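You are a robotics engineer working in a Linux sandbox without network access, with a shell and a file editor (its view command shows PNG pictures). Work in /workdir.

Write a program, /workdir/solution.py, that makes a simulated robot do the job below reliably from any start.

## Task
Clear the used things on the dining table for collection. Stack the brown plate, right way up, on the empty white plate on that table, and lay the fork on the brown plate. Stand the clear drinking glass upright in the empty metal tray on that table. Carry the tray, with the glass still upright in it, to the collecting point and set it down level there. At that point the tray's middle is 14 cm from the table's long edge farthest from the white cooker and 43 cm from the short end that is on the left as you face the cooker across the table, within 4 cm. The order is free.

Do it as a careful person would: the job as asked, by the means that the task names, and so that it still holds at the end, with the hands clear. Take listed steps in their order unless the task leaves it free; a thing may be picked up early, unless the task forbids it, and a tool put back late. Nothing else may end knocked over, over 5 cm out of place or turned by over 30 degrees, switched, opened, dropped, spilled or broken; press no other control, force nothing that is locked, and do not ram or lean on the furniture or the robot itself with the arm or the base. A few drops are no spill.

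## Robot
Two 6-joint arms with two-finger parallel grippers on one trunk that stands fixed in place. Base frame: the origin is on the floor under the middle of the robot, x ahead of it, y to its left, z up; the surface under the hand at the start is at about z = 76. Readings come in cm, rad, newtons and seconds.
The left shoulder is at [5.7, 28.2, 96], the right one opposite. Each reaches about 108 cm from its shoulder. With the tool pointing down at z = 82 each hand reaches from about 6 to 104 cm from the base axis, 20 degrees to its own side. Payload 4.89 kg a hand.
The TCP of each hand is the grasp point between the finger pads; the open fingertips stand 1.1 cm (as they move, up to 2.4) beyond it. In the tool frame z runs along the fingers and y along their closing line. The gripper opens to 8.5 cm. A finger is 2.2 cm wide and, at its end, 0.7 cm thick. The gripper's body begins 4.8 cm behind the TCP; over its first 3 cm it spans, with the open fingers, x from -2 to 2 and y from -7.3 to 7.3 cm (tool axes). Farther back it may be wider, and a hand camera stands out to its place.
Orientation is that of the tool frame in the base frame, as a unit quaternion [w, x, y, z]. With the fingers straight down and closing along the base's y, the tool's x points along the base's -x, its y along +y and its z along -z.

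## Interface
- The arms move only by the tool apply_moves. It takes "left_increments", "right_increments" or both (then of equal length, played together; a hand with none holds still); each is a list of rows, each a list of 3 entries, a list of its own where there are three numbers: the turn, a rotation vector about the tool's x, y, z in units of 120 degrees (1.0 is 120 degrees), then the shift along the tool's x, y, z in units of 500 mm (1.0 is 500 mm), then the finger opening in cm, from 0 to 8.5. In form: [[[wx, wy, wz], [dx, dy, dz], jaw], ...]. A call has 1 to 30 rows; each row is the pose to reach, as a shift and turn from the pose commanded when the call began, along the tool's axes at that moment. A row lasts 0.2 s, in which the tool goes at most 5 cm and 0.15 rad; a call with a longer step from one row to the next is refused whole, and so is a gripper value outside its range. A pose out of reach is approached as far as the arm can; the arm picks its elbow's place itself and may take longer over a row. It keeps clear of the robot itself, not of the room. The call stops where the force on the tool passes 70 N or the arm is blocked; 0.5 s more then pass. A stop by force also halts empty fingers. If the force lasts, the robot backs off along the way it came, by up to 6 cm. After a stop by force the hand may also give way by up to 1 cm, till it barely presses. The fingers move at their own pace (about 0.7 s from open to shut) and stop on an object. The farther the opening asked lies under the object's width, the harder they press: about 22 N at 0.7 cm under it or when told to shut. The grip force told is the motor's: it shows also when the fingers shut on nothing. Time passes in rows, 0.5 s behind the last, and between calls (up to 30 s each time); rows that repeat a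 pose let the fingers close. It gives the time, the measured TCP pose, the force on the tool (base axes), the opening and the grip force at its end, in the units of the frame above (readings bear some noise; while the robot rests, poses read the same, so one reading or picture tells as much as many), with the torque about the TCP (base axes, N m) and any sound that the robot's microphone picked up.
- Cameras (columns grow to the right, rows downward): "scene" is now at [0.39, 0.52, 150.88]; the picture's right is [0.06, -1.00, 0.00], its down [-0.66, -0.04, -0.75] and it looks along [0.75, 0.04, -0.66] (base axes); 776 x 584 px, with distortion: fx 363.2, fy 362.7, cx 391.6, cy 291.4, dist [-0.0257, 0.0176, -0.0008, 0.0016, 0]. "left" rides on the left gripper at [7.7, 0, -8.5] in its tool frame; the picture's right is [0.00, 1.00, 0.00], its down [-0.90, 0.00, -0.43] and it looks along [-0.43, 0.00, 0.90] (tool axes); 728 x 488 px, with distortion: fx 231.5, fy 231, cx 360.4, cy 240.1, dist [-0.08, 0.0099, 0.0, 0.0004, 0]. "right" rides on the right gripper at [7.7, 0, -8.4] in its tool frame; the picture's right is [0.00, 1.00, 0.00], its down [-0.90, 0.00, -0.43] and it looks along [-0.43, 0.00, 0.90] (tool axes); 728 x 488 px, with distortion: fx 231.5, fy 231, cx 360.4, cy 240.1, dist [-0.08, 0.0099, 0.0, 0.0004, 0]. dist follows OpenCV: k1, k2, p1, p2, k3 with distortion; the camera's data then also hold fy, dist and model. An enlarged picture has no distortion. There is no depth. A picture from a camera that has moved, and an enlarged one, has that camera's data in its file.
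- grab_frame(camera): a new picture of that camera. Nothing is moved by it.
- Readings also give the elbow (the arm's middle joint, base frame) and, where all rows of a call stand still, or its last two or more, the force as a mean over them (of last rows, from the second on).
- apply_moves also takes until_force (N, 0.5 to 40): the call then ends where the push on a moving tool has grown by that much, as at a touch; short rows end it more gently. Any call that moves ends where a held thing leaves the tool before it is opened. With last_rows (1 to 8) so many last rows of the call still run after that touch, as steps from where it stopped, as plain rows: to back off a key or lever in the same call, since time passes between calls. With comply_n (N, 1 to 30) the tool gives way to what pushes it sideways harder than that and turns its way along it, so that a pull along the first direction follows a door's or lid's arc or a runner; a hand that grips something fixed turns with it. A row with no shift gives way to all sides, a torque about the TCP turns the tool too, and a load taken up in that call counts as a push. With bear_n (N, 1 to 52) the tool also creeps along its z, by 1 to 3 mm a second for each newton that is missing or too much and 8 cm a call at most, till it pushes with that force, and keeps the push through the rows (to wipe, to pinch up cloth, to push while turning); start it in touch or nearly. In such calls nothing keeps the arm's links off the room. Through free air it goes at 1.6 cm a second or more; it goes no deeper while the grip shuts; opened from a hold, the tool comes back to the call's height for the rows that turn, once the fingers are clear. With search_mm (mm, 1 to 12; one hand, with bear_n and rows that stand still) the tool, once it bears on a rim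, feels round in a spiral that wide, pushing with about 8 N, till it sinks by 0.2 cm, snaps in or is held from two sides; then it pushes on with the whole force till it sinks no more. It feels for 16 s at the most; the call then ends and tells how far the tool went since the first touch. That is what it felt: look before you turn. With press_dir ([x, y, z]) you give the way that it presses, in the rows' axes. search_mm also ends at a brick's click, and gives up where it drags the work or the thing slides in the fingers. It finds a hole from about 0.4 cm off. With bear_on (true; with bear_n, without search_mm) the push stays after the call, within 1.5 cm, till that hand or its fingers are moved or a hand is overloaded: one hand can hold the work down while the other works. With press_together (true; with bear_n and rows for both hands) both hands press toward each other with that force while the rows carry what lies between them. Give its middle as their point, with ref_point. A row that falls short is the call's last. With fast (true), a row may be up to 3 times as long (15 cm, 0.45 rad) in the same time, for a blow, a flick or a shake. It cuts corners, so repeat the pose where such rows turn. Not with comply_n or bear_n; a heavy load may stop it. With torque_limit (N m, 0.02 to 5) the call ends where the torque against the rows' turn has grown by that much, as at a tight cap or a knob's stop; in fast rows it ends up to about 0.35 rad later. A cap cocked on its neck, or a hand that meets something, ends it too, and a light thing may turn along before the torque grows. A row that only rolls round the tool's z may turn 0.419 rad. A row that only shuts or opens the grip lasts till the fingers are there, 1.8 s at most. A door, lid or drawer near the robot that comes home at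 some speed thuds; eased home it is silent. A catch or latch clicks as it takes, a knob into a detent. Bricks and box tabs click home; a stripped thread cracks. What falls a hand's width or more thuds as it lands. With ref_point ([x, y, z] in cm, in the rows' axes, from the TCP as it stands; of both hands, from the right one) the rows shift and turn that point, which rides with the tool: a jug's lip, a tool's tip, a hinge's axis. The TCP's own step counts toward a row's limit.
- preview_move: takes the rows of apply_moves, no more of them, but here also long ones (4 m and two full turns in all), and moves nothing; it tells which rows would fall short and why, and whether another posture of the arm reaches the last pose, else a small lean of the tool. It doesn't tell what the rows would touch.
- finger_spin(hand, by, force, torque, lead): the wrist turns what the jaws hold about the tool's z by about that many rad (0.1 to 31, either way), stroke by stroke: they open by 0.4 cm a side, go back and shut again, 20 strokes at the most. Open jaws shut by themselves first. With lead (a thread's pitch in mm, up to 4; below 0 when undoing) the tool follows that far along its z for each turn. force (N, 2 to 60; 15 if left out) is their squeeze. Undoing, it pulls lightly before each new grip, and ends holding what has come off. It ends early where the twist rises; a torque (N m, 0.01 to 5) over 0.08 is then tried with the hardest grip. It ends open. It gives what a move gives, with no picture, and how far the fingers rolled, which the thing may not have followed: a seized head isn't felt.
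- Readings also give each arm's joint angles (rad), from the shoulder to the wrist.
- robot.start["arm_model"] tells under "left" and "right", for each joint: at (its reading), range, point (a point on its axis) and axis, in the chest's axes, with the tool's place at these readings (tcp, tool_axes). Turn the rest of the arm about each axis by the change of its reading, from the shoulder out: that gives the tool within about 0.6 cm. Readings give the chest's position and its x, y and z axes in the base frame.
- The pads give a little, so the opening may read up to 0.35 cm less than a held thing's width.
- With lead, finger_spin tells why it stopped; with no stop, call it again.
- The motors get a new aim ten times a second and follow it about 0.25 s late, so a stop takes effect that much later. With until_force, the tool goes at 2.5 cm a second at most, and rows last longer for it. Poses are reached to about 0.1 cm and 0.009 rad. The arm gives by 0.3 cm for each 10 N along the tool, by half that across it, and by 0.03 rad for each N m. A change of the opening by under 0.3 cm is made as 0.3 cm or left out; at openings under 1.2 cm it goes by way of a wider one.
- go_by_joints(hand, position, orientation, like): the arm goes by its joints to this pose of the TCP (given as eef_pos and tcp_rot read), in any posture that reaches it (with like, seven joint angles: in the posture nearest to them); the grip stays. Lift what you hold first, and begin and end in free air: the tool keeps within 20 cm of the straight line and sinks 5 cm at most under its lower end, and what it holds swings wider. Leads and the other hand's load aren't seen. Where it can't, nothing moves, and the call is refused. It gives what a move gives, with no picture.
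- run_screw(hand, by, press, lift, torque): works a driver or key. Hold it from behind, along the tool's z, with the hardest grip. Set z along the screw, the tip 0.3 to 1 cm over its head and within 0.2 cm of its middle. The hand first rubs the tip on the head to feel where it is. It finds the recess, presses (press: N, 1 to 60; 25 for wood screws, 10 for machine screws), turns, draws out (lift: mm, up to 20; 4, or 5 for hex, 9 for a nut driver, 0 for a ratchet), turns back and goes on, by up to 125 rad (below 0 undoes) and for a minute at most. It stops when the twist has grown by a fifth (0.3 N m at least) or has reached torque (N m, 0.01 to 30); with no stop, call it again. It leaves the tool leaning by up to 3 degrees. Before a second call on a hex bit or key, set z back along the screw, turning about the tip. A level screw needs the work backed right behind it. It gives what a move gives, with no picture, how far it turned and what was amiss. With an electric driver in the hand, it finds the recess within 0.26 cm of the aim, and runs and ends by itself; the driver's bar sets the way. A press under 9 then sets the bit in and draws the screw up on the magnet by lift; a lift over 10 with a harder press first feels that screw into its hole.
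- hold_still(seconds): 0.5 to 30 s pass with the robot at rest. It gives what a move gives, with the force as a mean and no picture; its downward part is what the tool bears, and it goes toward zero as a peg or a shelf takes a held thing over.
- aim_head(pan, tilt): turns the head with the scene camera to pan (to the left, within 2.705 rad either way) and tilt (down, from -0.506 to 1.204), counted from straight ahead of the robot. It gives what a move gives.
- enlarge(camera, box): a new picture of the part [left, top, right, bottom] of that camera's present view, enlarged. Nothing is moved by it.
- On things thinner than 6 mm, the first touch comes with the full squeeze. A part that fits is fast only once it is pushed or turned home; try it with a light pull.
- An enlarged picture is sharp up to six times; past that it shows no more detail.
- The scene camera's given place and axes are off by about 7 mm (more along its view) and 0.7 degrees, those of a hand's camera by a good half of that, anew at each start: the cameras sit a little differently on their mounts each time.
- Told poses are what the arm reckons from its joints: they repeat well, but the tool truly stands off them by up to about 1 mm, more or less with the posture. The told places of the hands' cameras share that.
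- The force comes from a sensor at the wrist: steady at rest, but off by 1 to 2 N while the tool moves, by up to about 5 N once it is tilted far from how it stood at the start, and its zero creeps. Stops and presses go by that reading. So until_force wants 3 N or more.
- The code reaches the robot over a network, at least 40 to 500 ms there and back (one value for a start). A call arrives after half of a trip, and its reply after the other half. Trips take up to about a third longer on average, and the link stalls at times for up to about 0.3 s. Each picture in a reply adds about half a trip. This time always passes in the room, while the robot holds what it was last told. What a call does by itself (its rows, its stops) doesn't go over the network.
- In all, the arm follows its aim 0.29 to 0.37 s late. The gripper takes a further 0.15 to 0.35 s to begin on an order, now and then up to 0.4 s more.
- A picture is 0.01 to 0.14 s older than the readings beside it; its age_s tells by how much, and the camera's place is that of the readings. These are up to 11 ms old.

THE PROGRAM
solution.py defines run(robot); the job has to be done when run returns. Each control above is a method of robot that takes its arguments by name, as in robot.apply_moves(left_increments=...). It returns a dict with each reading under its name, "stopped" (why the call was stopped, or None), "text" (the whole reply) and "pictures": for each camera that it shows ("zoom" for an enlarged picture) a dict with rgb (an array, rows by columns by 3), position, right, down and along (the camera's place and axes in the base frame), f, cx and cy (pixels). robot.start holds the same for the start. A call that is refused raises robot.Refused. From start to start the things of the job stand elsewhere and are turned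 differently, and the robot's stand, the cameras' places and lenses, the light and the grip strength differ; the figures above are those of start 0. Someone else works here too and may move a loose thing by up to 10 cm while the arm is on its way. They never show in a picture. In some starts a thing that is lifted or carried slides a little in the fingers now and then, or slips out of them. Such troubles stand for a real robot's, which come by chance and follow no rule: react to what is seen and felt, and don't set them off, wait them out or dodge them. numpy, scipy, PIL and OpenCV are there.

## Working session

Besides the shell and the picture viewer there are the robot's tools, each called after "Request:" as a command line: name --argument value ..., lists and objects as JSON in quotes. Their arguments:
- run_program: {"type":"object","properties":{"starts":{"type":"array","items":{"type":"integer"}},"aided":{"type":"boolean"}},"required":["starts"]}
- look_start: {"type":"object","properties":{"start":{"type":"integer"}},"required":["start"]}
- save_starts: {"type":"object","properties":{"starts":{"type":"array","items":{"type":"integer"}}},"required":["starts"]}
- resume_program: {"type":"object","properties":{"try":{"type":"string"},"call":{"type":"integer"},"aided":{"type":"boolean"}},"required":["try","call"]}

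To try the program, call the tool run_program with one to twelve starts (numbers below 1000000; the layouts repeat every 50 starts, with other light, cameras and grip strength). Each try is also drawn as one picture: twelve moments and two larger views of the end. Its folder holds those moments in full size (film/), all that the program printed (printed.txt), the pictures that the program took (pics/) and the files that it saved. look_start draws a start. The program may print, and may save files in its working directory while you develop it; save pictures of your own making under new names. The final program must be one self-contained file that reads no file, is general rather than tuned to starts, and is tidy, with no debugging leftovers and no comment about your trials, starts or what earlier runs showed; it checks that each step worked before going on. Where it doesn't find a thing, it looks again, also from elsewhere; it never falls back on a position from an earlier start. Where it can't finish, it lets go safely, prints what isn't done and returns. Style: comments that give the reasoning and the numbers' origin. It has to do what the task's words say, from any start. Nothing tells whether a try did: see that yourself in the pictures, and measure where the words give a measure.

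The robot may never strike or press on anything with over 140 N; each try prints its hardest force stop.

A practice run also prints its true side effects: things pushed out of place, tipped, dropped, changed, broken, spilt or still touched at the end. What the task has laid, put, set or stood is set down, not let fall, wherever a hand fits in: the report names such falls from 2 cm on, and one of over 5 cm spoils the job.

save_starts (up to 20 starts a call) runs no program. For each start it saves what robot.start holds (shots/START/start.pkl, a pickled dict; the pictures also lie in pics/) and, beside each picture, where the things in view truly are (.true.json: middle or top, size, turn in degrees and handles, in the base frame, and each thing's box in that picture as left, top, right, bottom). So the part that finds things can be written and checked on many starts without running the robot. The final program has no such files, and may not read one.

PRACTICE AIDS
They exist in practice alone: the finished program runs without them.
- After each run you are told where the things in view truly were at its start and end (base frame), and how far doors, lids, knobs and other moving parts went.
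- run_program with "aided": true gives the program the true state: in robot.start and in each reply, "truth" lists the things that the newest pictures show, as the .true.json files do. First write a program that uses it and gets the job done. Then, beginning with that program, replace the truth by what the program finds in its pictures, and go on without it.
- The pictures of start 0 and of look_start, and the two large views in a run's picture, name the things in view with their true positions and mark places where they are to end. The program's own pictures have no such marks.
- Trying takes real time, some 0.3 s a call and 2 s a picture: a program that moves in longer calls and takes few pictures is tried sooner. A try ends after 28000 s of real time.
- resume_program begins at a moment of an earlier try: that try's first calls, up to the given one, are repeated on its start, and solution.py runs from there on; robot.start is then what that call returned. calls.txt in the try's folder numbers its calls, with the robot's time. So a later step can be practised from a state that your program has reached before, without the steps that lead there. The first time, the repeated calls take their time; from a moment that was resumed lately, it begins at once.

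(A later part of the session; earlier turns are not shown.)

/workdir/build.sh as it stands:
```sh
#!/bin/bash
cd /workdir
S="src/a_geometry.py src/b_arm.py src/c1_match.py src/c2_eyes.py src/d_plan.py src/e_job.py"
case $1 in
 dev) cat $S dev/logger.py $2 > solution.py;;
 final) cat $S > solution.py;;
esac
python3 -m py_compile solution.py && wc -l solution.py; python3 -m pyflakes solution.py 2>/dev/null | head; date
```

Request:
run_program --starts '[424,425,426,427,428,429,430,431,432,433,434,435]'

```text
start 424: the program ran to its end; ended at 307 s after 119 calls; force stops 0; side effects: none; picture: runs/045_start424/film.png
truly, at the start (base frame, cm): plate middle [60.0, 16.0, 77.4], turned -90.0 degrees; plate middle [86.0, 26.0, 77.4], turned -90.0 degrees; fork middle [62.4, -5.4, 76.4], turned -136.0 degrees; glass middle [87.0, -13.7, 80.7], turned -93.0 degrees; baking tin middle [64.4, -25.1, 78.2], turned 2.0 degrees; dinner place top [65.0, 30.0, 76.0], turned -90.0 degrees; mug middle [85.8, 42.5, 80.6], turned -60.0 degrees; green napkin middle [65.2, -48.1, 76.1], its own corners [[51.3, -37.4, 76.1], [54.2, -61.2, 76.1], [78.2, -58.5, 76.1], [75.3, -34.8, 76.6]], 100% lying open
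truly, at the end (base frame, cm): plate middle [85.7, 25.9, 78.3], turned -66.0 degrees; plate middle [86.0, 26.0, 77.4], turned -90.0 degrees; fork middle [85.4, 25.8, 79.2], turned -135.0 degrees; glass middle [61.9, 21.5, 81.1], turned -4.0 degrees; baking tin middle [61.8, 21.6, 78.2], turned 90.0 degrees; dinner place top [65.0, 30.0, 76.0], turned -90.0 degrees; green napkin middle [65.2, -48.1, 76.1], its own corners [[51.3, -37.4, 76.1], [54.2, -61.2, 76.1], [78.2, -58.5, 76.1], [75.3, -34.8, 76.6]], 100% lying open; mug middle [85.8, 42.5, 80.6], turned -60.0 degrees
Done.

start 425: the program ran to its end; ended at 454 s after 163 calls; force stops 0; side effects: none; picture: runs/045_start425/film.png
truly, at the start (base frame, cm): plate middle [65.0, 16.0, 77.4], turned -90.0 degrees; plate middle [91.0, 26.0, 77.4], turned -90.0 degrees; fork middle [73.3, -3.2, 76.4], turned 24.0 degrees; glass middle [89.5, 6.7, 80.7], turned 21.0 degrees; baking tin middle [74.2, -27.4, 78.3], turned -172.0 degrees; dinner place top [70.0, 30.0, 76.0], turned -90.0 degrees; green napkin middle [70.2, -48.1, 76.1], its own corners [[56.3, -37.5, 76.1], [59.2, -61.2, 76.1], [83.2, -58.5, 76.1], [80.3, -34.8, 76.5]], 100% lying open
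truly, at the end (base frame, cm): plate middle [91.1, 26.4, 78.3], turned -76.0 degrees; plate middle [91.0, 26.0, 77.4], turned -90.0 degrees; fork middle [91.6, 25.9, 79.3], turned 15.0 degrees; glass middle [66.9, 21.5, 81.1], turned -56.0 degrees; baking tin middle [67.0, 21.3, 78.2], turned 89.0 degrees; dinner place top [70.0, 30.0, 76.0], turned -90.0 degrees; green napkin middle [70.1, -48.1, 76.1], its own corners [[56.4, -37.5, 76.1], [59.6, -61.2, 76.1], [83.5, -57.9, 76.1], [78.6, -35.8, 77.7]], 100% lying open
truly, parts that move: egg box lid turns from 0 (shut) to 150 (open) degrees: -0 at the start, -0 to -0 on the way, -0 at the end
Done.

start 426: the program ran to its end; ended at 460 s after 181 calls; force stops 0; side effects: none; picture: runs/045_start426/film.png
truly, at the start (base frame, cm): plate middle [64.0, 26.4, 77.4], turned 5.0 degrees; plate middle [91.0, 31.0, 77.4], turned -90.0 degrees; fork middle [72.6, 2.9, 76.4], turned 132.0 degrees; glass middle [88.7, 4.3, 80.7], turned -62.0 degrees; baking tin middle [70.0, -21.9, 78.3], turned 168.0 degrees; dinner place top [70.0, 35.0, 76.0], turned -90.0 degrees; green napkin middle [70.2, -43.1, 76.1], its own corners [[56.3, -32.4, 76.1], [59.2, -56.2, 76.1], [83.2, -53.5, 76.1], [80.3, -29.8, 76.6]], 100% lying open
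truly, at the end (base frame, cm): plate middle [90.6, 31.2, 78.3], turned 17.0 degrees; plate middle [91.0, 31.0, 77.4], turned -90.0 degrees; fork middle [90.5, 31.4, 79.3], turned 135.0 degrees; glass middle [66.6, 27.1, 81.1], turned -127.0 degrees; baking tin middle [66.6, 26.7, 78.2], turned 89.0 degrees; dinner place top [70.0, 35.0, 76.0], turned -90.0 degrees; green napkin middle [70.0, -43.2, 76.1], its own corners [[56.8, -32.5, 76.1], [59.2, -56.2, 76.1], [83.1, -52.9, 76.1], [79.5, -30.4, 76.4]], 100% lying open
truly, parts that move: egg box lid turns from 0 (shut) to 150 (open) degrees: -0 at the start, -0 to -0 on the way, -0 at the end
Done.

start 427: the program ran to its end; ended at 447 s after 183 calls; force stops 0; side effects: none; picture: runs/045_start427/film.png
truly, at the start (base frame, cm): plate middle [65.0, 21.0, 77.4], turned -90.0 degrees; plate middle [91.0, 31.0, 77.4], turned -90.0 degrees; fork middle [78.2, -4.3, 76.4], turned 5.0 degrees; glass middle [81.0, 3.4, 80.7], turned -159.0 degrees; baking tin middle [75.8, -20.7, 78.3], turned 163.0 degrees; dinner place top [70.0, 35.0, 76.0], turned -90.0 degrees; green napkin middle [70.2, -43.1, 76.1], its own corners [[56.3, -32.5, 76.1], [59.2, -56.2, 76.1], [83.2, -53.5, 76.1], [80.3, -29.8, 76.6]], 100% lying open
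truly, at the end (base frame, cm): plate middle [90.7, 30.9, 78.3], turned -77.0 degrees; plate middle [91.0, 31.0, 77.4], turned -90.0 degrees; fork middle [90.4, 30.7, 79.2], turned 0.0 degrees; glass middle [67.1, 26.8, 81.1], turned 124.0 degrees; baking tin middle [67.1, 26.9, 78.2], turned 90.0 degrees; dinner place top [70.0, 35.0, 76.0], turned -90.0 degrees; green napkin middle [70.3, -43.0, 76.1], its own corners [[56.8, -32.1, 76.1], [59.3, -55.9, 76.1], [83.2, -53.2, 76.1], [80.2, -30.6, 77.5]], 100% lying open
truly, parts that move: egg box lid turns from 0 (shut) to 150 (open) degrees: -0 at the start, -0 to -0 on the way, -0 at the end
Done.

start 428: the program ran to its end; ended at 463 s after 183 calls; force stops 0; side effects: none; picture: runs/045_start428/film.png
truly, at the start (base frame, cm): plate middle [63.2, 17.4, 77.4], turned -156.0 degrees; plate middle [91.0, 21.0, 77.4], turned -90.0 degrees; fork middle [72.1, -7.9, 76.4], turned 18.0 degrees; glass middle [87.4, -8.3, 80.7], turned -115.0 degrees; baking tin middle [81.5, -32.7, 78.3], turned -173.0 degrees; dinner place top [70.0, 25.0, 76.0], turned -90.0 degrees; green napkin middle [70.2, -53.1, 76.1], its own corners [[56.3, -42.5, 76.1], [59.2, -66.2, 76.1], [83.2, -63.5, 76.1], [80.3, -39.8, 76.6]], 100% lying open; bowl middle [99.0, -55.0, 79.1], turned -90.0 degrees
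truly, at the end (base frame, cm): plate middle [90.7, 21.1, 78.3], turned -143.0 degrees; plate middle [91.0, 21.0, 77.4], turned -90.0 degrees; fork middle [90.8, 20.8, 79.3], turned 14.0 degrees; glass middle [67.1, 16.8, 81.1], turned -102.0 degrees; baking tin middle [67.2, 16.8, 78.2], turned -90.0 degrees; dinner place top [70.0, 25.0, 76.0], turned -90.0 degrees; green napkin middle [70.2, -53.1, 76.1], its own corners [[56.4, -42.6, 76.1], [59.7, -66.2, 76.1], [83.6, -62.8, 76.1], [79.2, -41.2, 78.2]], 100% lying open
truly, parts that move: egg box lid turns from 0 (shut) to 150 (open) degrees: -0 at the start, -0 to -0 on the way, -0 at the end
Done.

start 429: the program ran to its end; ended at 290 s after 119 calls; force stops 0; side effects: none; picture: runs/045_start429/film.png
truly, at the start (base frame, cm): plate middle [66.3, 16.3, 77.4], turned -180.0 degrees; plate middle [91.0, 21.0, 77.4], turned -90.0 degrees; fork middle [74.9, -6.3, 76.4], turned -173.0 degrees; glass middle [88.8, 1.8, 80.7], turned 109.0 degrees; baking tin middle [78.9, -27.0, 78.2], turned -168.0 degrees; dinner place top [70.0, 25.0, 76.0], turned -90.0 degrees; green napkin middle [70.2, -53.1, 76.1], its own corners [[56.3, -42.5, 76.1], [59.2, -66.2, 76.1], [83.2, -63.5, 76.1], [80.3, -39.8, 76.6]], 100% lying open
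truly, at the end (base frame, cm): plate middle [90.7, 21.0, 78.3], turned 177.0 degrees; plate middle [91.0, 21.0, 77.4], turned -90.0 degrees; fork middle [90.5, 20.8, 79.2], turned 180.0 degrees; glass middle [67.5, 16.7, 81.1], turned -1.0 degrees; baking tin middle [67.3, 16.7, 78.2], turned 90.0 degrees; dinner place top [70.0, 25.0, 76.0], turned -90.0 degrees; green napkin middle [70.2, -53.1, 76.1], its own corners [[56.3, -42.5, 76.1], [59.2, -66.2, 76.1], [83.2, -63.5, 76.1], [80.3, -39.8, 76.6]], 100% lying open
Done.

start 430: the program ran to its end; ended at 505 s after 178 calls; force stops 0; side effects: none; picture: runs/045_start430/film.png
truly, at the start (base frame, cm): plate middle [59.6, 14.5, 77.4], turned -168.0 degrees; plate middle [86.0, 31.0, 77.4], turned -90.0 degrees; fork middle [65.6, -3.1, 76.4], turned -11.0 degrees; glass middle [86.0, 5.7, 80.7], turned -139.0 degrees; baking tin middle [68.9, -29.5, 78.3], turned -7.0 degrees; dinner place top [65.0, 35.0, 76.0], turned -90.0 degrees; green napkin middle [65.2, -43.1, 76.1], its own corners [[51.3, -32.4, 76.1], [54.2, -56.2, 76.1], [78.2, -53.5, 76.1], [75.3, -29.8, 76.6]], 100% lying open; mug middle [85.8, 47.5, 80.6], turned -60.0 degrees
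truly, at the end (base frame, cm): plate middle [85.7, 31.2, 78.3], turned -142.0 degrees; plate middle [86.1, 31.1, 77.4], turned -92.0 degrees; fork middle [85.7, 30.9, 79.3], turned -15.0 degrees; glass middle [62.4, 26.5, 81.1], turned 164.0 degrees; baking tin middle [62.2, 26.7, 78.2], turned -90.0 degrees; dinner place top [65.0, 35.0, 76.0], turned -90.0 degrees; green napkin middle [65.3, -43.1, 76.1], its own corners [[51.7, -32.4, 76.1], [54.5, -56.1, 76.1], [78.4, -53.0, 76.1], [75.1, -30.5, 76.6]], 100% lying open; mug middle [85.8, 47.5, 80.6], turned -60.0 degrees
truly, parts that move: egg box lid turns from 0 (shut) to 150 (open) degrees: -0 at the start, -0 to -0 on the way, -0 at the end
Done.

start 431: the program ran to its end; ended at 275 s after 110 calls; force stops 0; side effects: none; picture: runs/045_start431/film.png
truly, at the start (base frame, cm): plate middle [65.0, 21.0, 77.4], turned -90.0 degrees; plate middle [91.0, 31.0, 77.4], turned -90.0 degrees; fork middle [74.6, -2.3, 76.4], turned 157.0 degrees; glass middle [83.7, 10.0, 80.7], turned 62.0 degrees; baking tin middle [63.1, -18.2, 78.2], turned 180.0 degrees; dinner place top [70.0, 35.0, 76.0], turned -90.0 degrees; mug middle [90.8, 47.5, 80.6], turned -60.0 degrees
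truly, at the end (base frame, cm): plate middle [90.6, 31.0, 78.3], turned -76.0 degrees; plate middle [91.0, 31.0, 77.4], turned -90.0 degrees; fork middle [90.4, 30.7, 79.3], turned 150.0 degrees; glass middle [67.0, 26.8, 81.1], turned 154.0 degrees; baking tin middle [67.2, 26.8, 78.2], turned -90.0 degrees; dinner place top [70.0, 35.0, 76.0], turned -90.0 degrees; green napkin middle [70.2, -43.1, 76.1], its own corners [[56.3, -32.5, 76.1], [59.2, -56.2, 76.1], [83.2, -53.5, 76.1], [80.3, -29.8, 76.6]], 100% lying open
Done.

start 432: the program ran to its end; ended at 285 s after 124 calls; force stops 0; side effects: none; picture: runs/045_start432/film.png
truly, at the start (base frame, cm): plate middle [60.0, 21.0, 77.4], turned -90.0 degrees; plate middle [86.0, 31.0, 77.4], turned -90.0 degrees; fork middle [73.5, 5.1, 76.4], turned -2.0 degrees; glass middle [80.9, -14.7, 80.7], turned -100.0 degrees; baking tin middle [60.9, -18.4, 78.2], turned 179.0 degrees; dinner place top [65.0, 35.0, 76.0], turned -90.0 degrees; green napkin middle [65.2, -43.1, 76.1], its own corners [[51.3, -32.4, 76.1], [54.2, -56.2, 76.1], [78.2, -53.5, 76.1], [75.3, -29.8, 76.6]], 100% lying open; bowl middle [94.0, -45.0, 79.1], turned -90.0 degrees; milk jug middle [106.1, -25.1, 83.5], turned -120.0 degrees
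truly, at the end (base frame, cm): plate middle [85.6, 31.0, 78.3], turned -63.0 degrees; plate middle [86.0, 31.0, 77.4], turned -90.0 degrees; fork middle [85.8, 31.0, 79.3], turned 0.0 degrees; glass middle [62.7, 26.7, 81.1], turned -9.0 degrees; baking tin middle [62.4, 26.9, 78.2], turned -89.0 degrees; dinner place top [65.0, 35.0, 76.0], turned -90.0 degrees; green napkin middle [65.2, -43.1, 76.1], its own corners [[51.3, -32.4, 76.1], [54.2, -56.2, 76.1], [78.2, -53.5, 76.1], [75.3, -29.8, 76.6]], 100% lying open; mug middle [85.8, 47.5, 80.6], turned -60.0 degrees
Done.

start 433: the program ran to its end; ended at 407 s after 176 calls; force stops 1, the hardest at 70 N; side effects: none; picture: runs/045_start433/film.png
truly, at the start (base frame, cm): plate middle [65.8, 23.9, 77.4], turned 174.0 degrees; plate middle [91.0, 26.0, 77.4], turned -90.0 degrees; fork middle [70.7, 0.9, 76.4], turned 174.0 degrees; glass middle [90.4, -0.9, 80.7], turned -167.0 degrees; baking tin middle [75.6, -24.0, 78.3], turned 106.0 degrees; dinner place top [70.0, 30.0, 76.0], turned -90.0 degrees; green napkin middle [70.2, -48.1, 76.1], its own corners [[56.3, -37.5, 76.1], [59.2, -61.2, 76.1], [83.2, -58.5, 76.1], [80.3, -34.8, 76.6]], 100% lying open
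truly, at the end (base frame, cm): plate middle [91.0, 25.9, 78.3], turned -173.0 degrees; plate middle [91.0, 26.0, 77.4], turned -90.0 degrees; fork middle [90.5, 26.2, 79.3], turned 165.0 degrees; glass middle [67.7, 22.5, 81.1], turned 118.0 degrees; baking tin middle [67.2, 22.1, 78.2], turned 90.0 degrees; dinner place top [70.0, 30.0, 76.0], turned -90.0 degrees; green napkin middle [70.4, -47.9, 76.1], its own corners [[56.7, -37.3, 76.1], [59.8, -61.0, 76.1], [83.7, -57.7, 76.1], [80.4, -34.9, 76.5]], 100% lying open
truly, parts that move: egg box lid turns from 0 (shut) to 150 (open) degrees: -0 at the start, -0 to -0 on the way, -0 at the end
Done.

start 434: the program ran to its end; ended at 460 s after 183 calls; force stops 0; side effects: none; picture: runs/045_start434/film.png
truly, at the start (base frame, cm): plate middle [64.5, 23.7, 77.4], turned -108.0 degrees; plate middle [91.0, 26.0, 77.4], turned -90.0 degrees; fork middle [69.0, -1.1, 76.4], turned -90.0 degrees; glass middle [76.9, -6.0, 80.7], turned 33.0 degrees; baking tin middle [69.4, -33.3, 78.3], turned 174.0 degrees; dinner place top [70.0, 30.0, 76.0], turned -90.0 degrees; green napkin middle [70.2, -48.1, 76.1], its own corners [[56.3, -37.5, 76.1], [59.2, -61.2, 76.1], [83.2, -58.5, 76.1], [80.3, -34.8, 76.6]], 100% lying open
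truly, at the end (base frame, cm): plate middle [90.7, 26.2, 78.3], turned -94.0 degrees; plate middle [91.0, 26.0, 77.4], turned -90.0 degrees; fork middle [91.0, 25.8, 79.3], turned -45.0 degrees; glass middle [66.5, 21.6, 81.1], turned 50.0 degrees; baking tin middle [66.7, 21.8, 78.2], turned -90.0 degrees; dinner place top [70.0, 30.0, 76.0], turned -90.0 degrees; green napkin middle [70.0, -48.3, 76.1], its own corners [[56.8, -37.4, 76.1], [59.2, -61.2, 76.1], [83.1, -57.9, 76.1], [78.7, -35.6, 76.4]], 100% lying open
Done.

start 435: the program ran to its end; ended at 457 s after 163 calls; force stops 0; side effects: none; picture: runs/045_start435/film.png
truly, at the start (base frame, cm): plate middle [60.0, 11.0, 77.4], turned -90.0 degrees; plate middle [86.0, 21.0, 77.4], turned -90.0 degrees; fork middle [72.0, -4.8, 76.4], turned -171.0 degrees; glass middle [86.0, 4.5, 80.7], turned 3.0 degrees; baking tin middle [72.8, -32.9, 78.3], turned 98.0 degrees; dinner place top [65.0, 25.0, 76.0], turned -90.0 degrees; green napkin middle [65.2, -53.1, 76.1], its own corners [[51.3, -42.4, 76.1], [54.2, -66.2, 76.1], [78.2, -63.5, 76.1], [75.3, -39.8, 76.6]], 100% lying open; mug middle [85.8, 37.5, 80.6], turned -60.0 degrees
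truly, at the end (base frame, cm): plate middle [85.7, 20.9, 78.3], turned -63.0 degrees; plate middle [86.0, 21.0, 77.4], turned -90.0 degrees; fork middle [85.5, 20.9, 79.3], turned 180.0 degrees; glass middle [62.4, 17.3, 81.1], turned -74.0 degrees; baking tin middle [62.6, 17.2, 78.2], turned 91.0 degrees; dinner place top [65.0, 25.0, 76.0], turned -90.0 degrees; green napkin middle [65.1, -53.1, 76.1], its own corners [[51.6, -42.3, 76.1], [54.3, -66.0, 76.1], [78.2, -62.9, 76.1], [74.8, -40.4, 76.6]], 100% lying open; mug middle [85.8, 37.5, 80.6], turned -60.0 degrees
truly, parts that move: egg box lid turns from 0 (shut) to 150 (open) degrees: -0 at the start, -0 to -0 on the way, -0 at the end
Done.
```

```bash
cd /workdir && grep -n -i "stop" runs/045_start433/calls.txt | head; sed -n 85,135p runs/045_start433/calls.txt | cut -c1-200; ls runs/045_start433/pics | head -100 | tr '\n' ' '
```

```text
85 187.4 s grab_frame
86 187.6 s enlarge
87 187.7 s enlarge
88 187.8 s enlarge
89 202.4 s apply_moves
90 206.3 s apply_moves
91 206.3 s enlarge
92 210.5 s apply_moves
93 212.7 s apply_moves
94 213.6 s apply_moves
95 216.2 s apply_moves
96 220.1 s apply_moves
97 221.8 s apply_moves
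98 223.7 s apply_moves
99 229.2 s apply_moves
100 232.8 s apply_moves
101 234.5 s apply_moves
102 235.9 s apply_moves
103 237.5 s apply_moves
104 240.2 s apply_moves
105 242.4 s apply_moves
106 244.8 s apply_moves
107 246.5 s apply_moves
108 250.7 s apply_moves
109 250.8 s grab_frame
110 250.9 s enlarge
111 251.1 s enlarge
112 251.2 s enlarge
113 266.6 s apply_moves
114 270.4 s apply_moves
115 270.5 s enlarge
116 274.1 s apply_moves
117 276.1 s apply_moves
118 277.6 s apply_moves
119 279.4 s apply_moves
120 279.5 s grab_frame
121 279.6 s enlarge
122 282.8 s apply_moves
123 282.9 s grab_frame
124 283.0 s enlarge
125 284.7 s apply_moves
126 286.9 s apply_moves
127 288.9 s apply_moves
128 291.4 s apply_moves
129 293.0 s apply_moves
130 295.8 s apply_moves
131 295.9 s grab_frame
132 296.1 s enlarge
133 296.2 s enlarge
134 296.3 s enlarge
135 310.4 s apply_moves
000_left.json 000_left.png 000_right.json 000_right.png 000_scene.json 000_scene.png 006_left.json 006_left.png 009_left.json 009_left.png 011_left.json 011_left.png 015_right.json 015_right.png 018_right.json 018_right.png 020_right.json 020_right.png 023_scene.json 023_scene.png 024_zoom.json 024_zoom.png 025_zoom.json 025_zoom.png 026_zoom.json 026_zoom.png 029_zoom.json 029_zoom.png 031_scene.json 031_scene.png 032_zoom.json 032_zoom.png 033_zoom.json 033_zoom.png 034_zoom.json 034_zoom.png 038_zoom.json 038_zoom.png 045_zoom.json 045_zoom.png 046_zoom.json 046_zoom.png 048_zoom.json 048_zoom.png 049_zoom.json 049_zoom.png 058_scene.json 058_scene.png 059_zoom.json 059_zoom.png 060_zoom.json 060_zoom.png 061_zoom.json 061_zoom.png 065_zoom.json 065_zoom.png 072_zoom.json 072_zoom.png 074_zoom.json 074_zoom.png 082_scene.json 082_scene.png 083_zoom.json 083_zoom.png 084_zoom.json 084_zoom.png 085_zoom.json 085_zoom.png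 089_zoom.json 089_zoom.png 103_scene.json 103_scene.png 104_zoom.json 104_zoom.png 105_zoom.json 105_zoom.png 106_zoom.json 106_zoom.png 110_zoom.json 110_zoom.png 131_scene.json 131_scene.png 132_zoom.json 132_zoom.png 133_zoom.json 133_zoom.png 134_zoom.json 134_zoom.png 138_zoom.json 138_zoom.png 143_right.json 143_right.png 144_zoom.json 144_zoom.png 147_right.json 147_right.png 148_zoom.json 148_zoom.png 155_scene.json 155_scene.png 
```

```bash
cd /workdir && ./build.sh dev
```

```text
1618 solution.py
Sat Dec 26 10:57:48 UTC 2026
```

Request:
run_program --starts '[433]' --aided true

```text
start 433: the program ran to its end; ended at 380 s after 163 calls; force stops 0; side effects: none; picture: runs/046_start433/film.png
truly, at the start (base frame, cm): plate middle [65.8, 23.9, 77.4], turned 174.0 degrees; plate middle [91.0, 26.0, 77.4], turned -90.0 degrees; fork middle [70.7, 0.9, 76.4], turned 174.0 degrees; glass middle [90.4, -0.9, 80.7], turned -167.0 degrees; baking tin middle [75.6, -24.0, 78.3], turned 106.0 degrees; dinner place top [70.0, 30.0, 76.0], turned -90.0 degrees; green napkin middle [70.2, -48.1, 76.1], its own corners [[56.3, -37.5, 76.1], [59.2, -61.2, 76.1], [83.2, -58.5, 76.1], [80.3, -34.8, 76.6]], 100% lying open
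truly, at the end (base frame, cm): plate middle [90.8, 26.0, 78.3], turned -175.0 degrees; plate middle [91.0, 26.0, 77.4], turned -90.0 degrees; fork middle [90.1, 26.2, 79.3], turned 165.0 degrees; glass middle [67.4, 22.3, 81.1], turned 116.0 degrees; baking tin middle [67.5, 22.8, 78.2], turned 91.0 degrees; dinner place top [70.0, 30.0, 76.0], turned -90.0 degrees; green napkin middle [70.3, -48.1, 76.1], its own corners [[56.9, -37.2, 76.1], [59.3, -60.9, 76.1], [83.3, -58.2, 76.1], [80.0, -36.0, 77.7]], 100% lying open
truly, parts that move: egg box lid turns from 0 (shut) to 150 (open) degrees: -0 at the start, -0 to -0 on the way, -0 at the end
Done.
```

```bash
cd /workdir && awk '{d=$2-p; p=$2; printf "%s:%s(%.1f) ", $1, substr($4,1,2), d} END{print ""}' runs/045_start433/calls.txt | fold -w 200; echo; grep -v "SURVEY\|calib" runs/046_start433/notes.txt | cut -c1-110
```

```text
1:ap(2.1) 2:ap(2.0) 3:ai(1.2) 4:ap(3.7) 5:gr(0.0) 6:ap(3.7) 7:gr(0.1) 8:ap(3.7) 9:gr(0.1) 10:ap(3.6) 11:ap(3.7) 12:gr(0.1) 13:ap(3.7) 14:gr(0.0) 15:ap(3.7) 16:gr(0.1) 17:ap(3.7) 18:gr(0.0) 19:en(0.2) 
20:en(0.1) 21:en(0.1) 22:ap(14.4) 23:en(0.0) 24:ap(1.5) 25:gr(0.1) 26:en(0.1) 27:en(0.2) 28:en(0.1) 29:ap(15.0) 30:ap(3.9) 31:en(0.0) 32:ap(3.9) 33:ap(2.3) 34:ap(1.9) 35:ap(2.5) 36:en(0.0) 37:en(0.3) 
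38:ap(2.4) 39:en(0.1) 40:en(0.2) 41:ap(2.3) 42:ap(2.0) 43:ap(1.6) 44:ap(2.1) 45:ap(1.6) 46:ap(3.1) 47:gr(0.0) 48:en(0.2) 49:en(0.1) 50:en(0.1) 51:ap(14.8) 52:ap(3.9) 53:en(0.0) 54:ap(4.3) 55:ap(2.0) 5
6:ap(1.6) 57:ap(3.5) 58:en(0.1) 59:ap(1.9) 60:en(0.0) 61:ap(2.0) 62:ap(2.1) 63:ap(2.0) 64:ap(2.1) 65:ap(1.6) 66:ap(3.3) 67:gr(0.0) 68:en(0.2) 69:en(0.1) 70:en(0.1) 71:ap(15.6) 72:ap(3.9) 73:en(0.0) 74
:ap(4.2) 75:ap(2.2) 76:ap(1.6) 77:ap(0.8) 78:ap(4.2) 79:ap(0.9) 80:ap(2.0) 81:ap(2.2) 82:ap(2.5) 83:ap(1.6) 84:ap(2.5) 85:gr(0.0) 86:en(0.2) 87:en(0.1) 88:en(0.1) 89:ap(14.6) 90:ap(3.9) 91:en(0.0) 92:
ap(4.2) 93:ap(2.2) 94:ap(0.9) 95:ap(2.6) 96:ap(3.9) 97:ap(1.7) 98:ap(1.9) 99:ap(5.5) 100:ap(3.6) 101:ap(1.7) 102:ap(1.4) 103:ap(1.6) 104:ap(2.7) 105:ap(2.2) 106:ap(2.4) 107:ap(1.7) 108:ap(4.2) 109:gr(
0.1) 110:en(0.1) 111:en(0.2) 112:en(0.1) 113:ap(15.4) 114:ap(3.8) 115:en(0.1) 116:ap(3.6) 117:ap(2.0) 118:ap(1.5) 119:ap(1.8) 120:gr(0.1) 121:en(0.1) 122:ap(3.2) 123:gr(0.1) 124:en(0.1) 125:ap(1.7) 12
6:ap(2.2) 127:ap(2.0) 128:ap(2.5) 129:ap(1.6) 130:ap(2.8) 131:gr(0.1) 132:en(0.2) 133:en(0.1) 134:en(0.1) 135:ap(14.1) 136:ap(3.8) 137:en(0.1) 138:ap(4.1) 139:ap(2.3) 140:ap(1.6) 141:ap(0.9) 142:ap(1.
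7) 143:ap(2.8) 144:gr(0.1) 145:en(0.1) 146:en(0.2) 147:en(0.1) 148:ap(13.8) 149:ap(3.8) 150:en(0.1) 151:ap(4.1) 152:ap(2.3) 153:ap(1.6) 154:ap(0.9) 155:ap(6.0) 156:ap(1.8) 157:ap(2.0) 158:ap(2.3) 159:
ap(2.4) 160:ap(1.6) 161:ap(4.5) 162:gr(0.1) 163:en(0.1) 164:en(0.1) 165:en(0.2) 166:ap(13.5) 167:ap(3.8) 168:en(0.1) 169:ap(2.3) 170:ap(6.0) 171:ap(1.7) 172:ap(3.2) 173:gr(0.1) 174:en(0.1) 175:en(0.2)
 176:en(0.1) 

[23] corner (52.8,64.8,76.0 y1) co1.35
[28] PLAN goal brown left lean 58 to (90.9,26.2) turn 14 2s
[31]   close brown (65.7,24.0,76.0)e0.1 moved 0.3 br1.13 br0.06
[33]   take True gap 0.48 F [-2.5, -2.2, 0.7] short 0.12
[36]   held (80.0,25.3,80.2)e0.3 exp (79.3,25.1,80.2)e0.4 true z [80.2, 83.4] br1.13
[37]   close white (91.1,26.1,76.0)e0.2 moved 0.2 wh0.96
[39]   held (91.1,26.1,80.3)e0.4 exp (90.9,26.2,80.3)e0.4 true z [80.0, 83.6] br1.03
[40]   close white (90.6,26.0,76.0)e0.4 moved 0.3 wh0.88
[40]   carry True gap 0.35 F [-3.3, -0.6, -5.8] h4.2
[42]   set_down True gap 0.35 F [-2.2, -0.1, -1.7] dz 0.08
[50] PLAN goal fork left lean 0 to (90.4,26.1) turn -9 1s
[53]   close fork (70.9,0.9,76.0 y174)e0.2 moved 0.2 fo1.29 fo0.37
[55]   take True gap 1.41 F [0.1, 0.7, 0.4] short 0.10
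[58]   close brown (90.5,26.2,76.9)e0.4 moved 0.1 br0.92 br1.00
[60]   close brown (89.6,26.0,76.9)e1.2!! moved 0.8 br0.85 br0.95
[60]   carry True gap 1.41 F [0.0, 0.0, -0.3] h5.4
[62]   set_down True gap 1.41 F [-0.1, 0.9, 0.7] dz 0.22
[70]  plan pull tray none 0s
[70] PLAN seat tray right lean 8 to (83.2,-27.2) turn 60 2s
[73]   close tray (76.0,-23.7,76.0 y-73)e0.4 moved 0.1 tr0.80
[75]   take True gap 0.29 F [-0.2, -0.1, -0.2] short 0.08
[78]   carry True gap 0.29 F [-0.4, 0.2, -2.7] h1.2
[80]   set_down True gap 0.29 F [0.2, 0.1, -3.1] dz 1.05
[88] PLAN pull tray left lean 31 to (85.3,-18.9) turn 0 0s
[91]   close tray (83.4,-27.4,76.0 y-13)e0.3 moved 0.2 tr0.91
[93]   take True gap 0.29 F [-3.4, 1.9, 0.6] short 0.04
[104]   pulled gap 0.29 F [-2.0, 1.6, -0.7] to go 0.0
[112] PLAN goal glass right lean 15 to (85.9,-19.1) turn -1 2s
[115]   close glass (90.5,-0.8,76.0)e0.2 moved 0.2 gl1.15 gl0.13
[117]   take True gap 6.75 F [-0.6, -0.1, -0.5] short 0.08
[120]   sunk 0.0 true 0.0
[121]   close tray (85.1,-18.9,76.0 y-12)e0.1 moved 0.8 tr0.95
[123]   sunk 0.0 true -0.1
[124]   close tray (85.0,-18.9,76.0 y-12)e0.2 moved 0.9 tr1.02
[124]   carry True gap 6.75 F [-1.0, -0.2, -0.9] h6.1
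[126]   set_down True gap 6.75 F [-0.9, 0.0, 0.1] dz -0.07
[134] PLAN goal tray right lean 8 to (67.4,22.0) turn -77 1s
[137]   close tray (85.4,-19.0,76.0 y-12)e0.3 moved 0.5 tr0.96
[139]   take True gap 0.29 F [-0.1, -0.1, 1.0] short 0.07
[142]   carry True gap 0.32 F [0.1, 0.2, -3.4] h3.0
[144]   set_down True gap 0.29 F [0.1, -0.4, -1.8] dz 0.29
[152] PLAN goal napkin right lean 0 to (70.7,-48.5) turn 3 0s
[155]   close napkin (72.1,-46.5,76.0 y3)e0.6 moved 0.0 na0.77
[157]   slid
```

View /workdir/runs/045_start433/film.png

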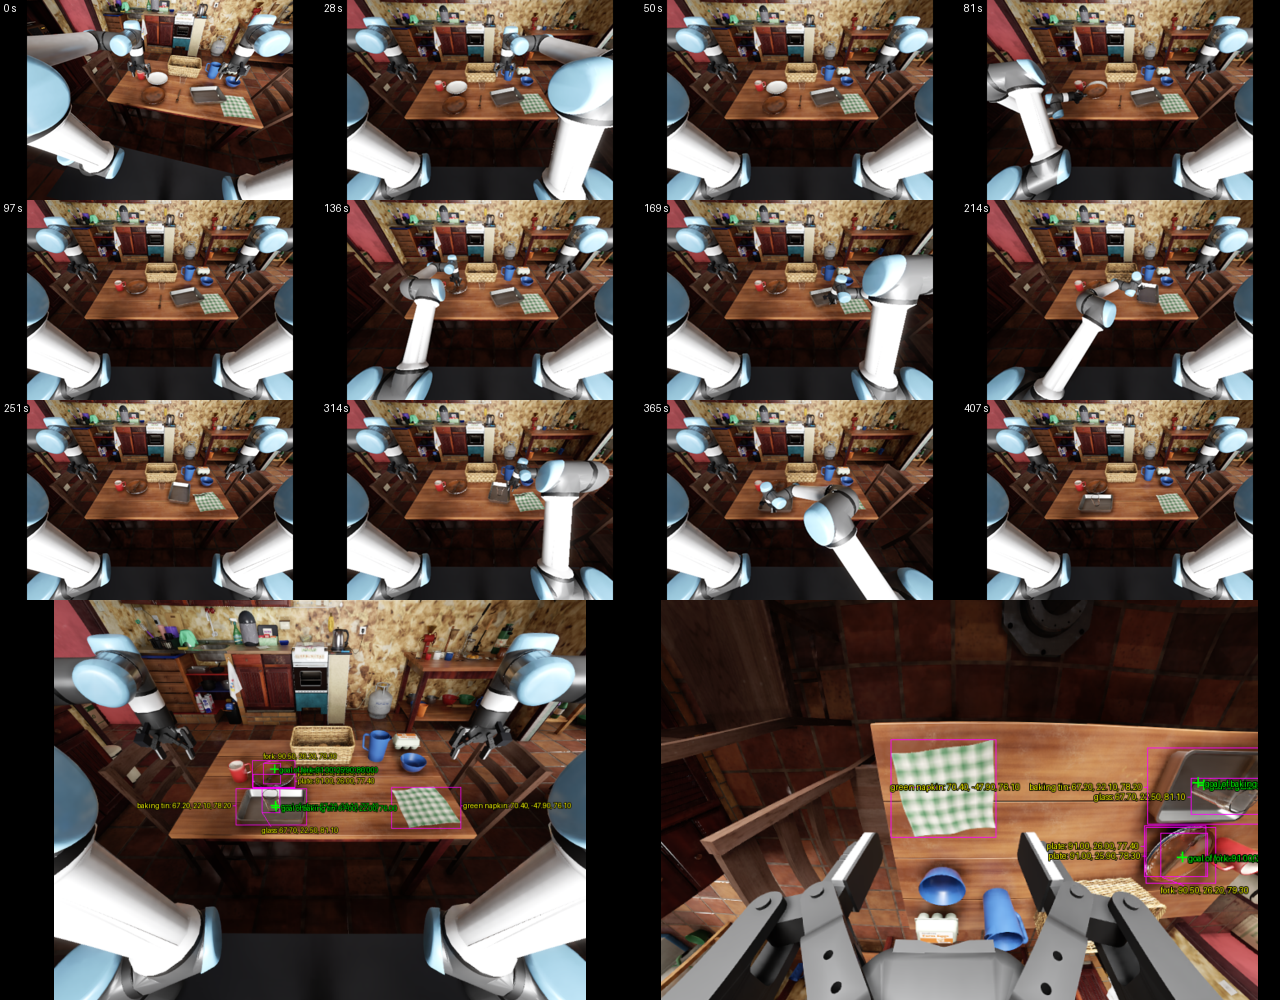

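```bash
cd /workdir && cat > /tmp/peek.py <<'EOF'
def run(robot):
    s=robot.start
    print(s.get('text','')[:900])
EOF
cp /tmp/peek.py solution.py
```

```text
(no output)
```

Request:
resume_program --try "045_start433" --call 141 --aided true

```text
start 433: the program ran to its end; ended at 323 s after 0 calls; force stops 1, the hardest at 70 N; side effects: baking tin is still touched; picture: runs/047_start433/film.png
truly, at the start (base frame, cm): plate middle [65.8, 23.9, 77.4], turned 174.0 degrees; plate middle [91.0, 26.0, 77.4], turned -90.0 degrees; fork middle [70.7, 0.9, 76.4], turned 174.0 degrees; glass middle [90.4, -0.9, 80.7], turned -167.0 degrees; baking tin middle [75.6, -24.0, 78.3], turned 106.0 degrees; dinner place top [70.0, 30.0, 76.0], turned -90.0 degrees; green napkin middle [70.2, -48.1, 76.1], its own corners [[56.3, -37.5, 76.1], [59.2, -61.2, 76.1], [83.2, -58.5, 76.1], [80.3, -34.8, 76.6]], 100% lying open
truly, at the end (base frame, cm): plate middle [91.0, 25.9, 78.3], turned -173.0 degrees; plate middle [91.0, 26.0, 77.4], turned -90.0 degrees; fork middle [90.5, 26.2, 79.3], turned 165.0 degrees; glass middle [82.0, -17.5, 81.1], turned -164.0 degrees; baking tin middle [82.1, -18.1, 78.2], turned 168.0 degrees; dinner place top [70.0, 30.0, 76.0], turned -90.0 degrees; green napkin middle [72.6, -44.6, 76.2], its own corners [[59.0, -34.1, 76.1], [62.2, -57.7, 76.1], [86.0, -54.1, 76.1], [82.1, -32.0, 76.1]], 100% lying open; bowl middle [99.0, -50.0, 79.1], turned -90.0 degrees; milk jug middle [111.1, -30.1, 83.5], turned -120.0 degrees; bread roll middle [112.9, -9.3, 79.1]; bread roll middle [112.9, -0.2, 79.1]; wicker basket middle [113.0, 0.0, 82.5], turned -90.0 degrees
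truly, parts that move: egg box lid turns from 0 (shut) to 150 (open) degrees: -0 at the start, -0 to -0 on the way, -0 at the end
clock: 323.2
left_eef_pos: [57.98, 46.01, 111.88]
left_tcp_rot: [0.004, 0.003, 1.0, 0.002]
left_force: [-0.4, 0.7, -0.1]
left_moment: [-0.1, -0.06, -0.01]
left_finger_gap: 8.48
left_grasp_force: 0.0
left_joint angles: [-0.337, 0.026, 0.0, 1.607, 1.641, 1.573, -0.34]
left_elbow: [7.29, 41.7, 138.5]
right_eef_pos: [80.23, -27.49, 82.91]
right_tcp_rot: [0.005, 0.103, 0.992, 0.07]
right_force: [-0.2, 0.1, -0.1]
right_moment: [-0.04, -0.02, -0.02]
right_finger_gap: 0.0
right_grasp_force: 21.1
right_joint angles: [-0.031, 0.766, 0.0, 1.337, 2.126, 1.431, 0.176]
right_elbow: [35.5, -42.19, 126.58]
right joints allow a turn about the tool's z of: [2.793, -3.142]
chest position: [0.02, 0.0, 95.99]
chest axes: [[1.0, 0.0, 0.0], [0.0, 1.0, 0.0], [0.0, 0.0, 1.0]]
head pan, tilt: [0.002, 0.798]
stops so far: 1, the hardest at 70 N
stopped in row 1 (right hand): the held thing left the tool; the comma
```

```bash
cd /workdir && cat > solution.py <<'EOF'
def run(robot):
    s=robot.start
    print('\n'.join(l for l in s.get('text','').splitlines() if 'force' in l or 'stop' in l or 'eef' in l or 'gap' in l)[:1500])
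EOF
```

```text
(no output)
```

Request:
resume_program --try "045_start433" --call 99 --aided true

```text
start 433: the program ran to its end; ended at 229 s after 0 calls; force stops 1, the hardest at 70 N; side effects: baking tin is still touched; napkin is still touched; picture: runs/048_start433/film.png
truly, at the start (base frame, cm): plate middle [65.8, 23.9, 77.4], turned 174.0 degrees; plate middle [91.0, 26.0, 77.4], turned -90.0 degrees; fork middle [70.7, 0.9, 76.4], turned 174.0 degrees; glass middle [90.4, -0.9, 80.7], turned -167.0 degrees; baking tin middle [75.6, -24.0, 78.3], turned 106.0 degrees; dinner place top [70.0, 30.0, 76.0], turned -90.0 degrees; green napkin middle [70.2, -48.1, 76.1], its own corners [[56.3, -37.5, 76.1], [59.2, -61.2, 76.1], [83.2, -58.5, 76.1], [80.3, -34.8, 76.6]], 100% lying open
truly, at the end (base frame, cm): plate middle [91.0, 25.9, 78.3], turned -173.0 degrees; plate middle [91.0, 26.0, 77.4], turned -90.0 degrees; fork middle [90.5, 26.2, 79.3], turned 165.0 degrees; glass middle [90.4, -0.9, 80.7], turned -167.0 degrees; baking tin middle [81.2, -22.0, 78.4], turned 167.0 degrees; dinner place top [70.0, 30.0, 76.0], turned -90.0 degrees; green napkin middle [72.5, -44.6, 76.2], its own corners [[59.0, -34.1, 76.1], [62.2, -57.7, 76.1], [86.0, -54.0, 76.1], [82.0, -32.1, 76.1]], 100% lying open; bowl middle [99.0, -50.0, 79.1], turned -90.0 degrees; bread roll middle [112.9, -9.3, 79.1]; bread roll middle [112.9, -0.2, 79.1]; wicker basket middle [113.0, 0.0, 82.5], turned -90.0 degrees; milk jug middle [111.1, -30.1, 83.5], turned -120.0 degrees; bread roll middle [112.8, 9.5, 79.0]; egg box middle [123.0, -53.0, 77.7], turned 90.0 degrees; egg box lid middle [123.0, -53.0, 81.9], turned to -0.0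 degrees (shut 0.0, open 150.0)
truly, parts that move: egg box lid turns from 0 (shut) to 150 (open) degrees: -0 at the start, -0 to -0 on the way, -0 at the end
left_eef_pos: [85.96, -13.58, 79.68]
left_force: [-3.0, 1.1, 1.4]
left_finger_gap: 0.29
left_grasp_force: 21.8
right_eef_pos: [80.7, -39.56, 78.54]
right_force: [-0.6, -1.0, 5.7]
right_finger_gap: 0.0
right_grasp_force: 20.3
stops so far: 1, the hardest at 70 N
stopped in row 25 (right hand): the force on the tool passed its limit at 70 N (the readings are from after the stop); the commanded pose is now the measured one
```

```bash
cd /workdir && ./build.sh final && cmp solution.py /tmp/final_043.py && echo same
```

```text
1543 solution.py
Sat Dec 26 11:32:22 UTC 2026
same
```

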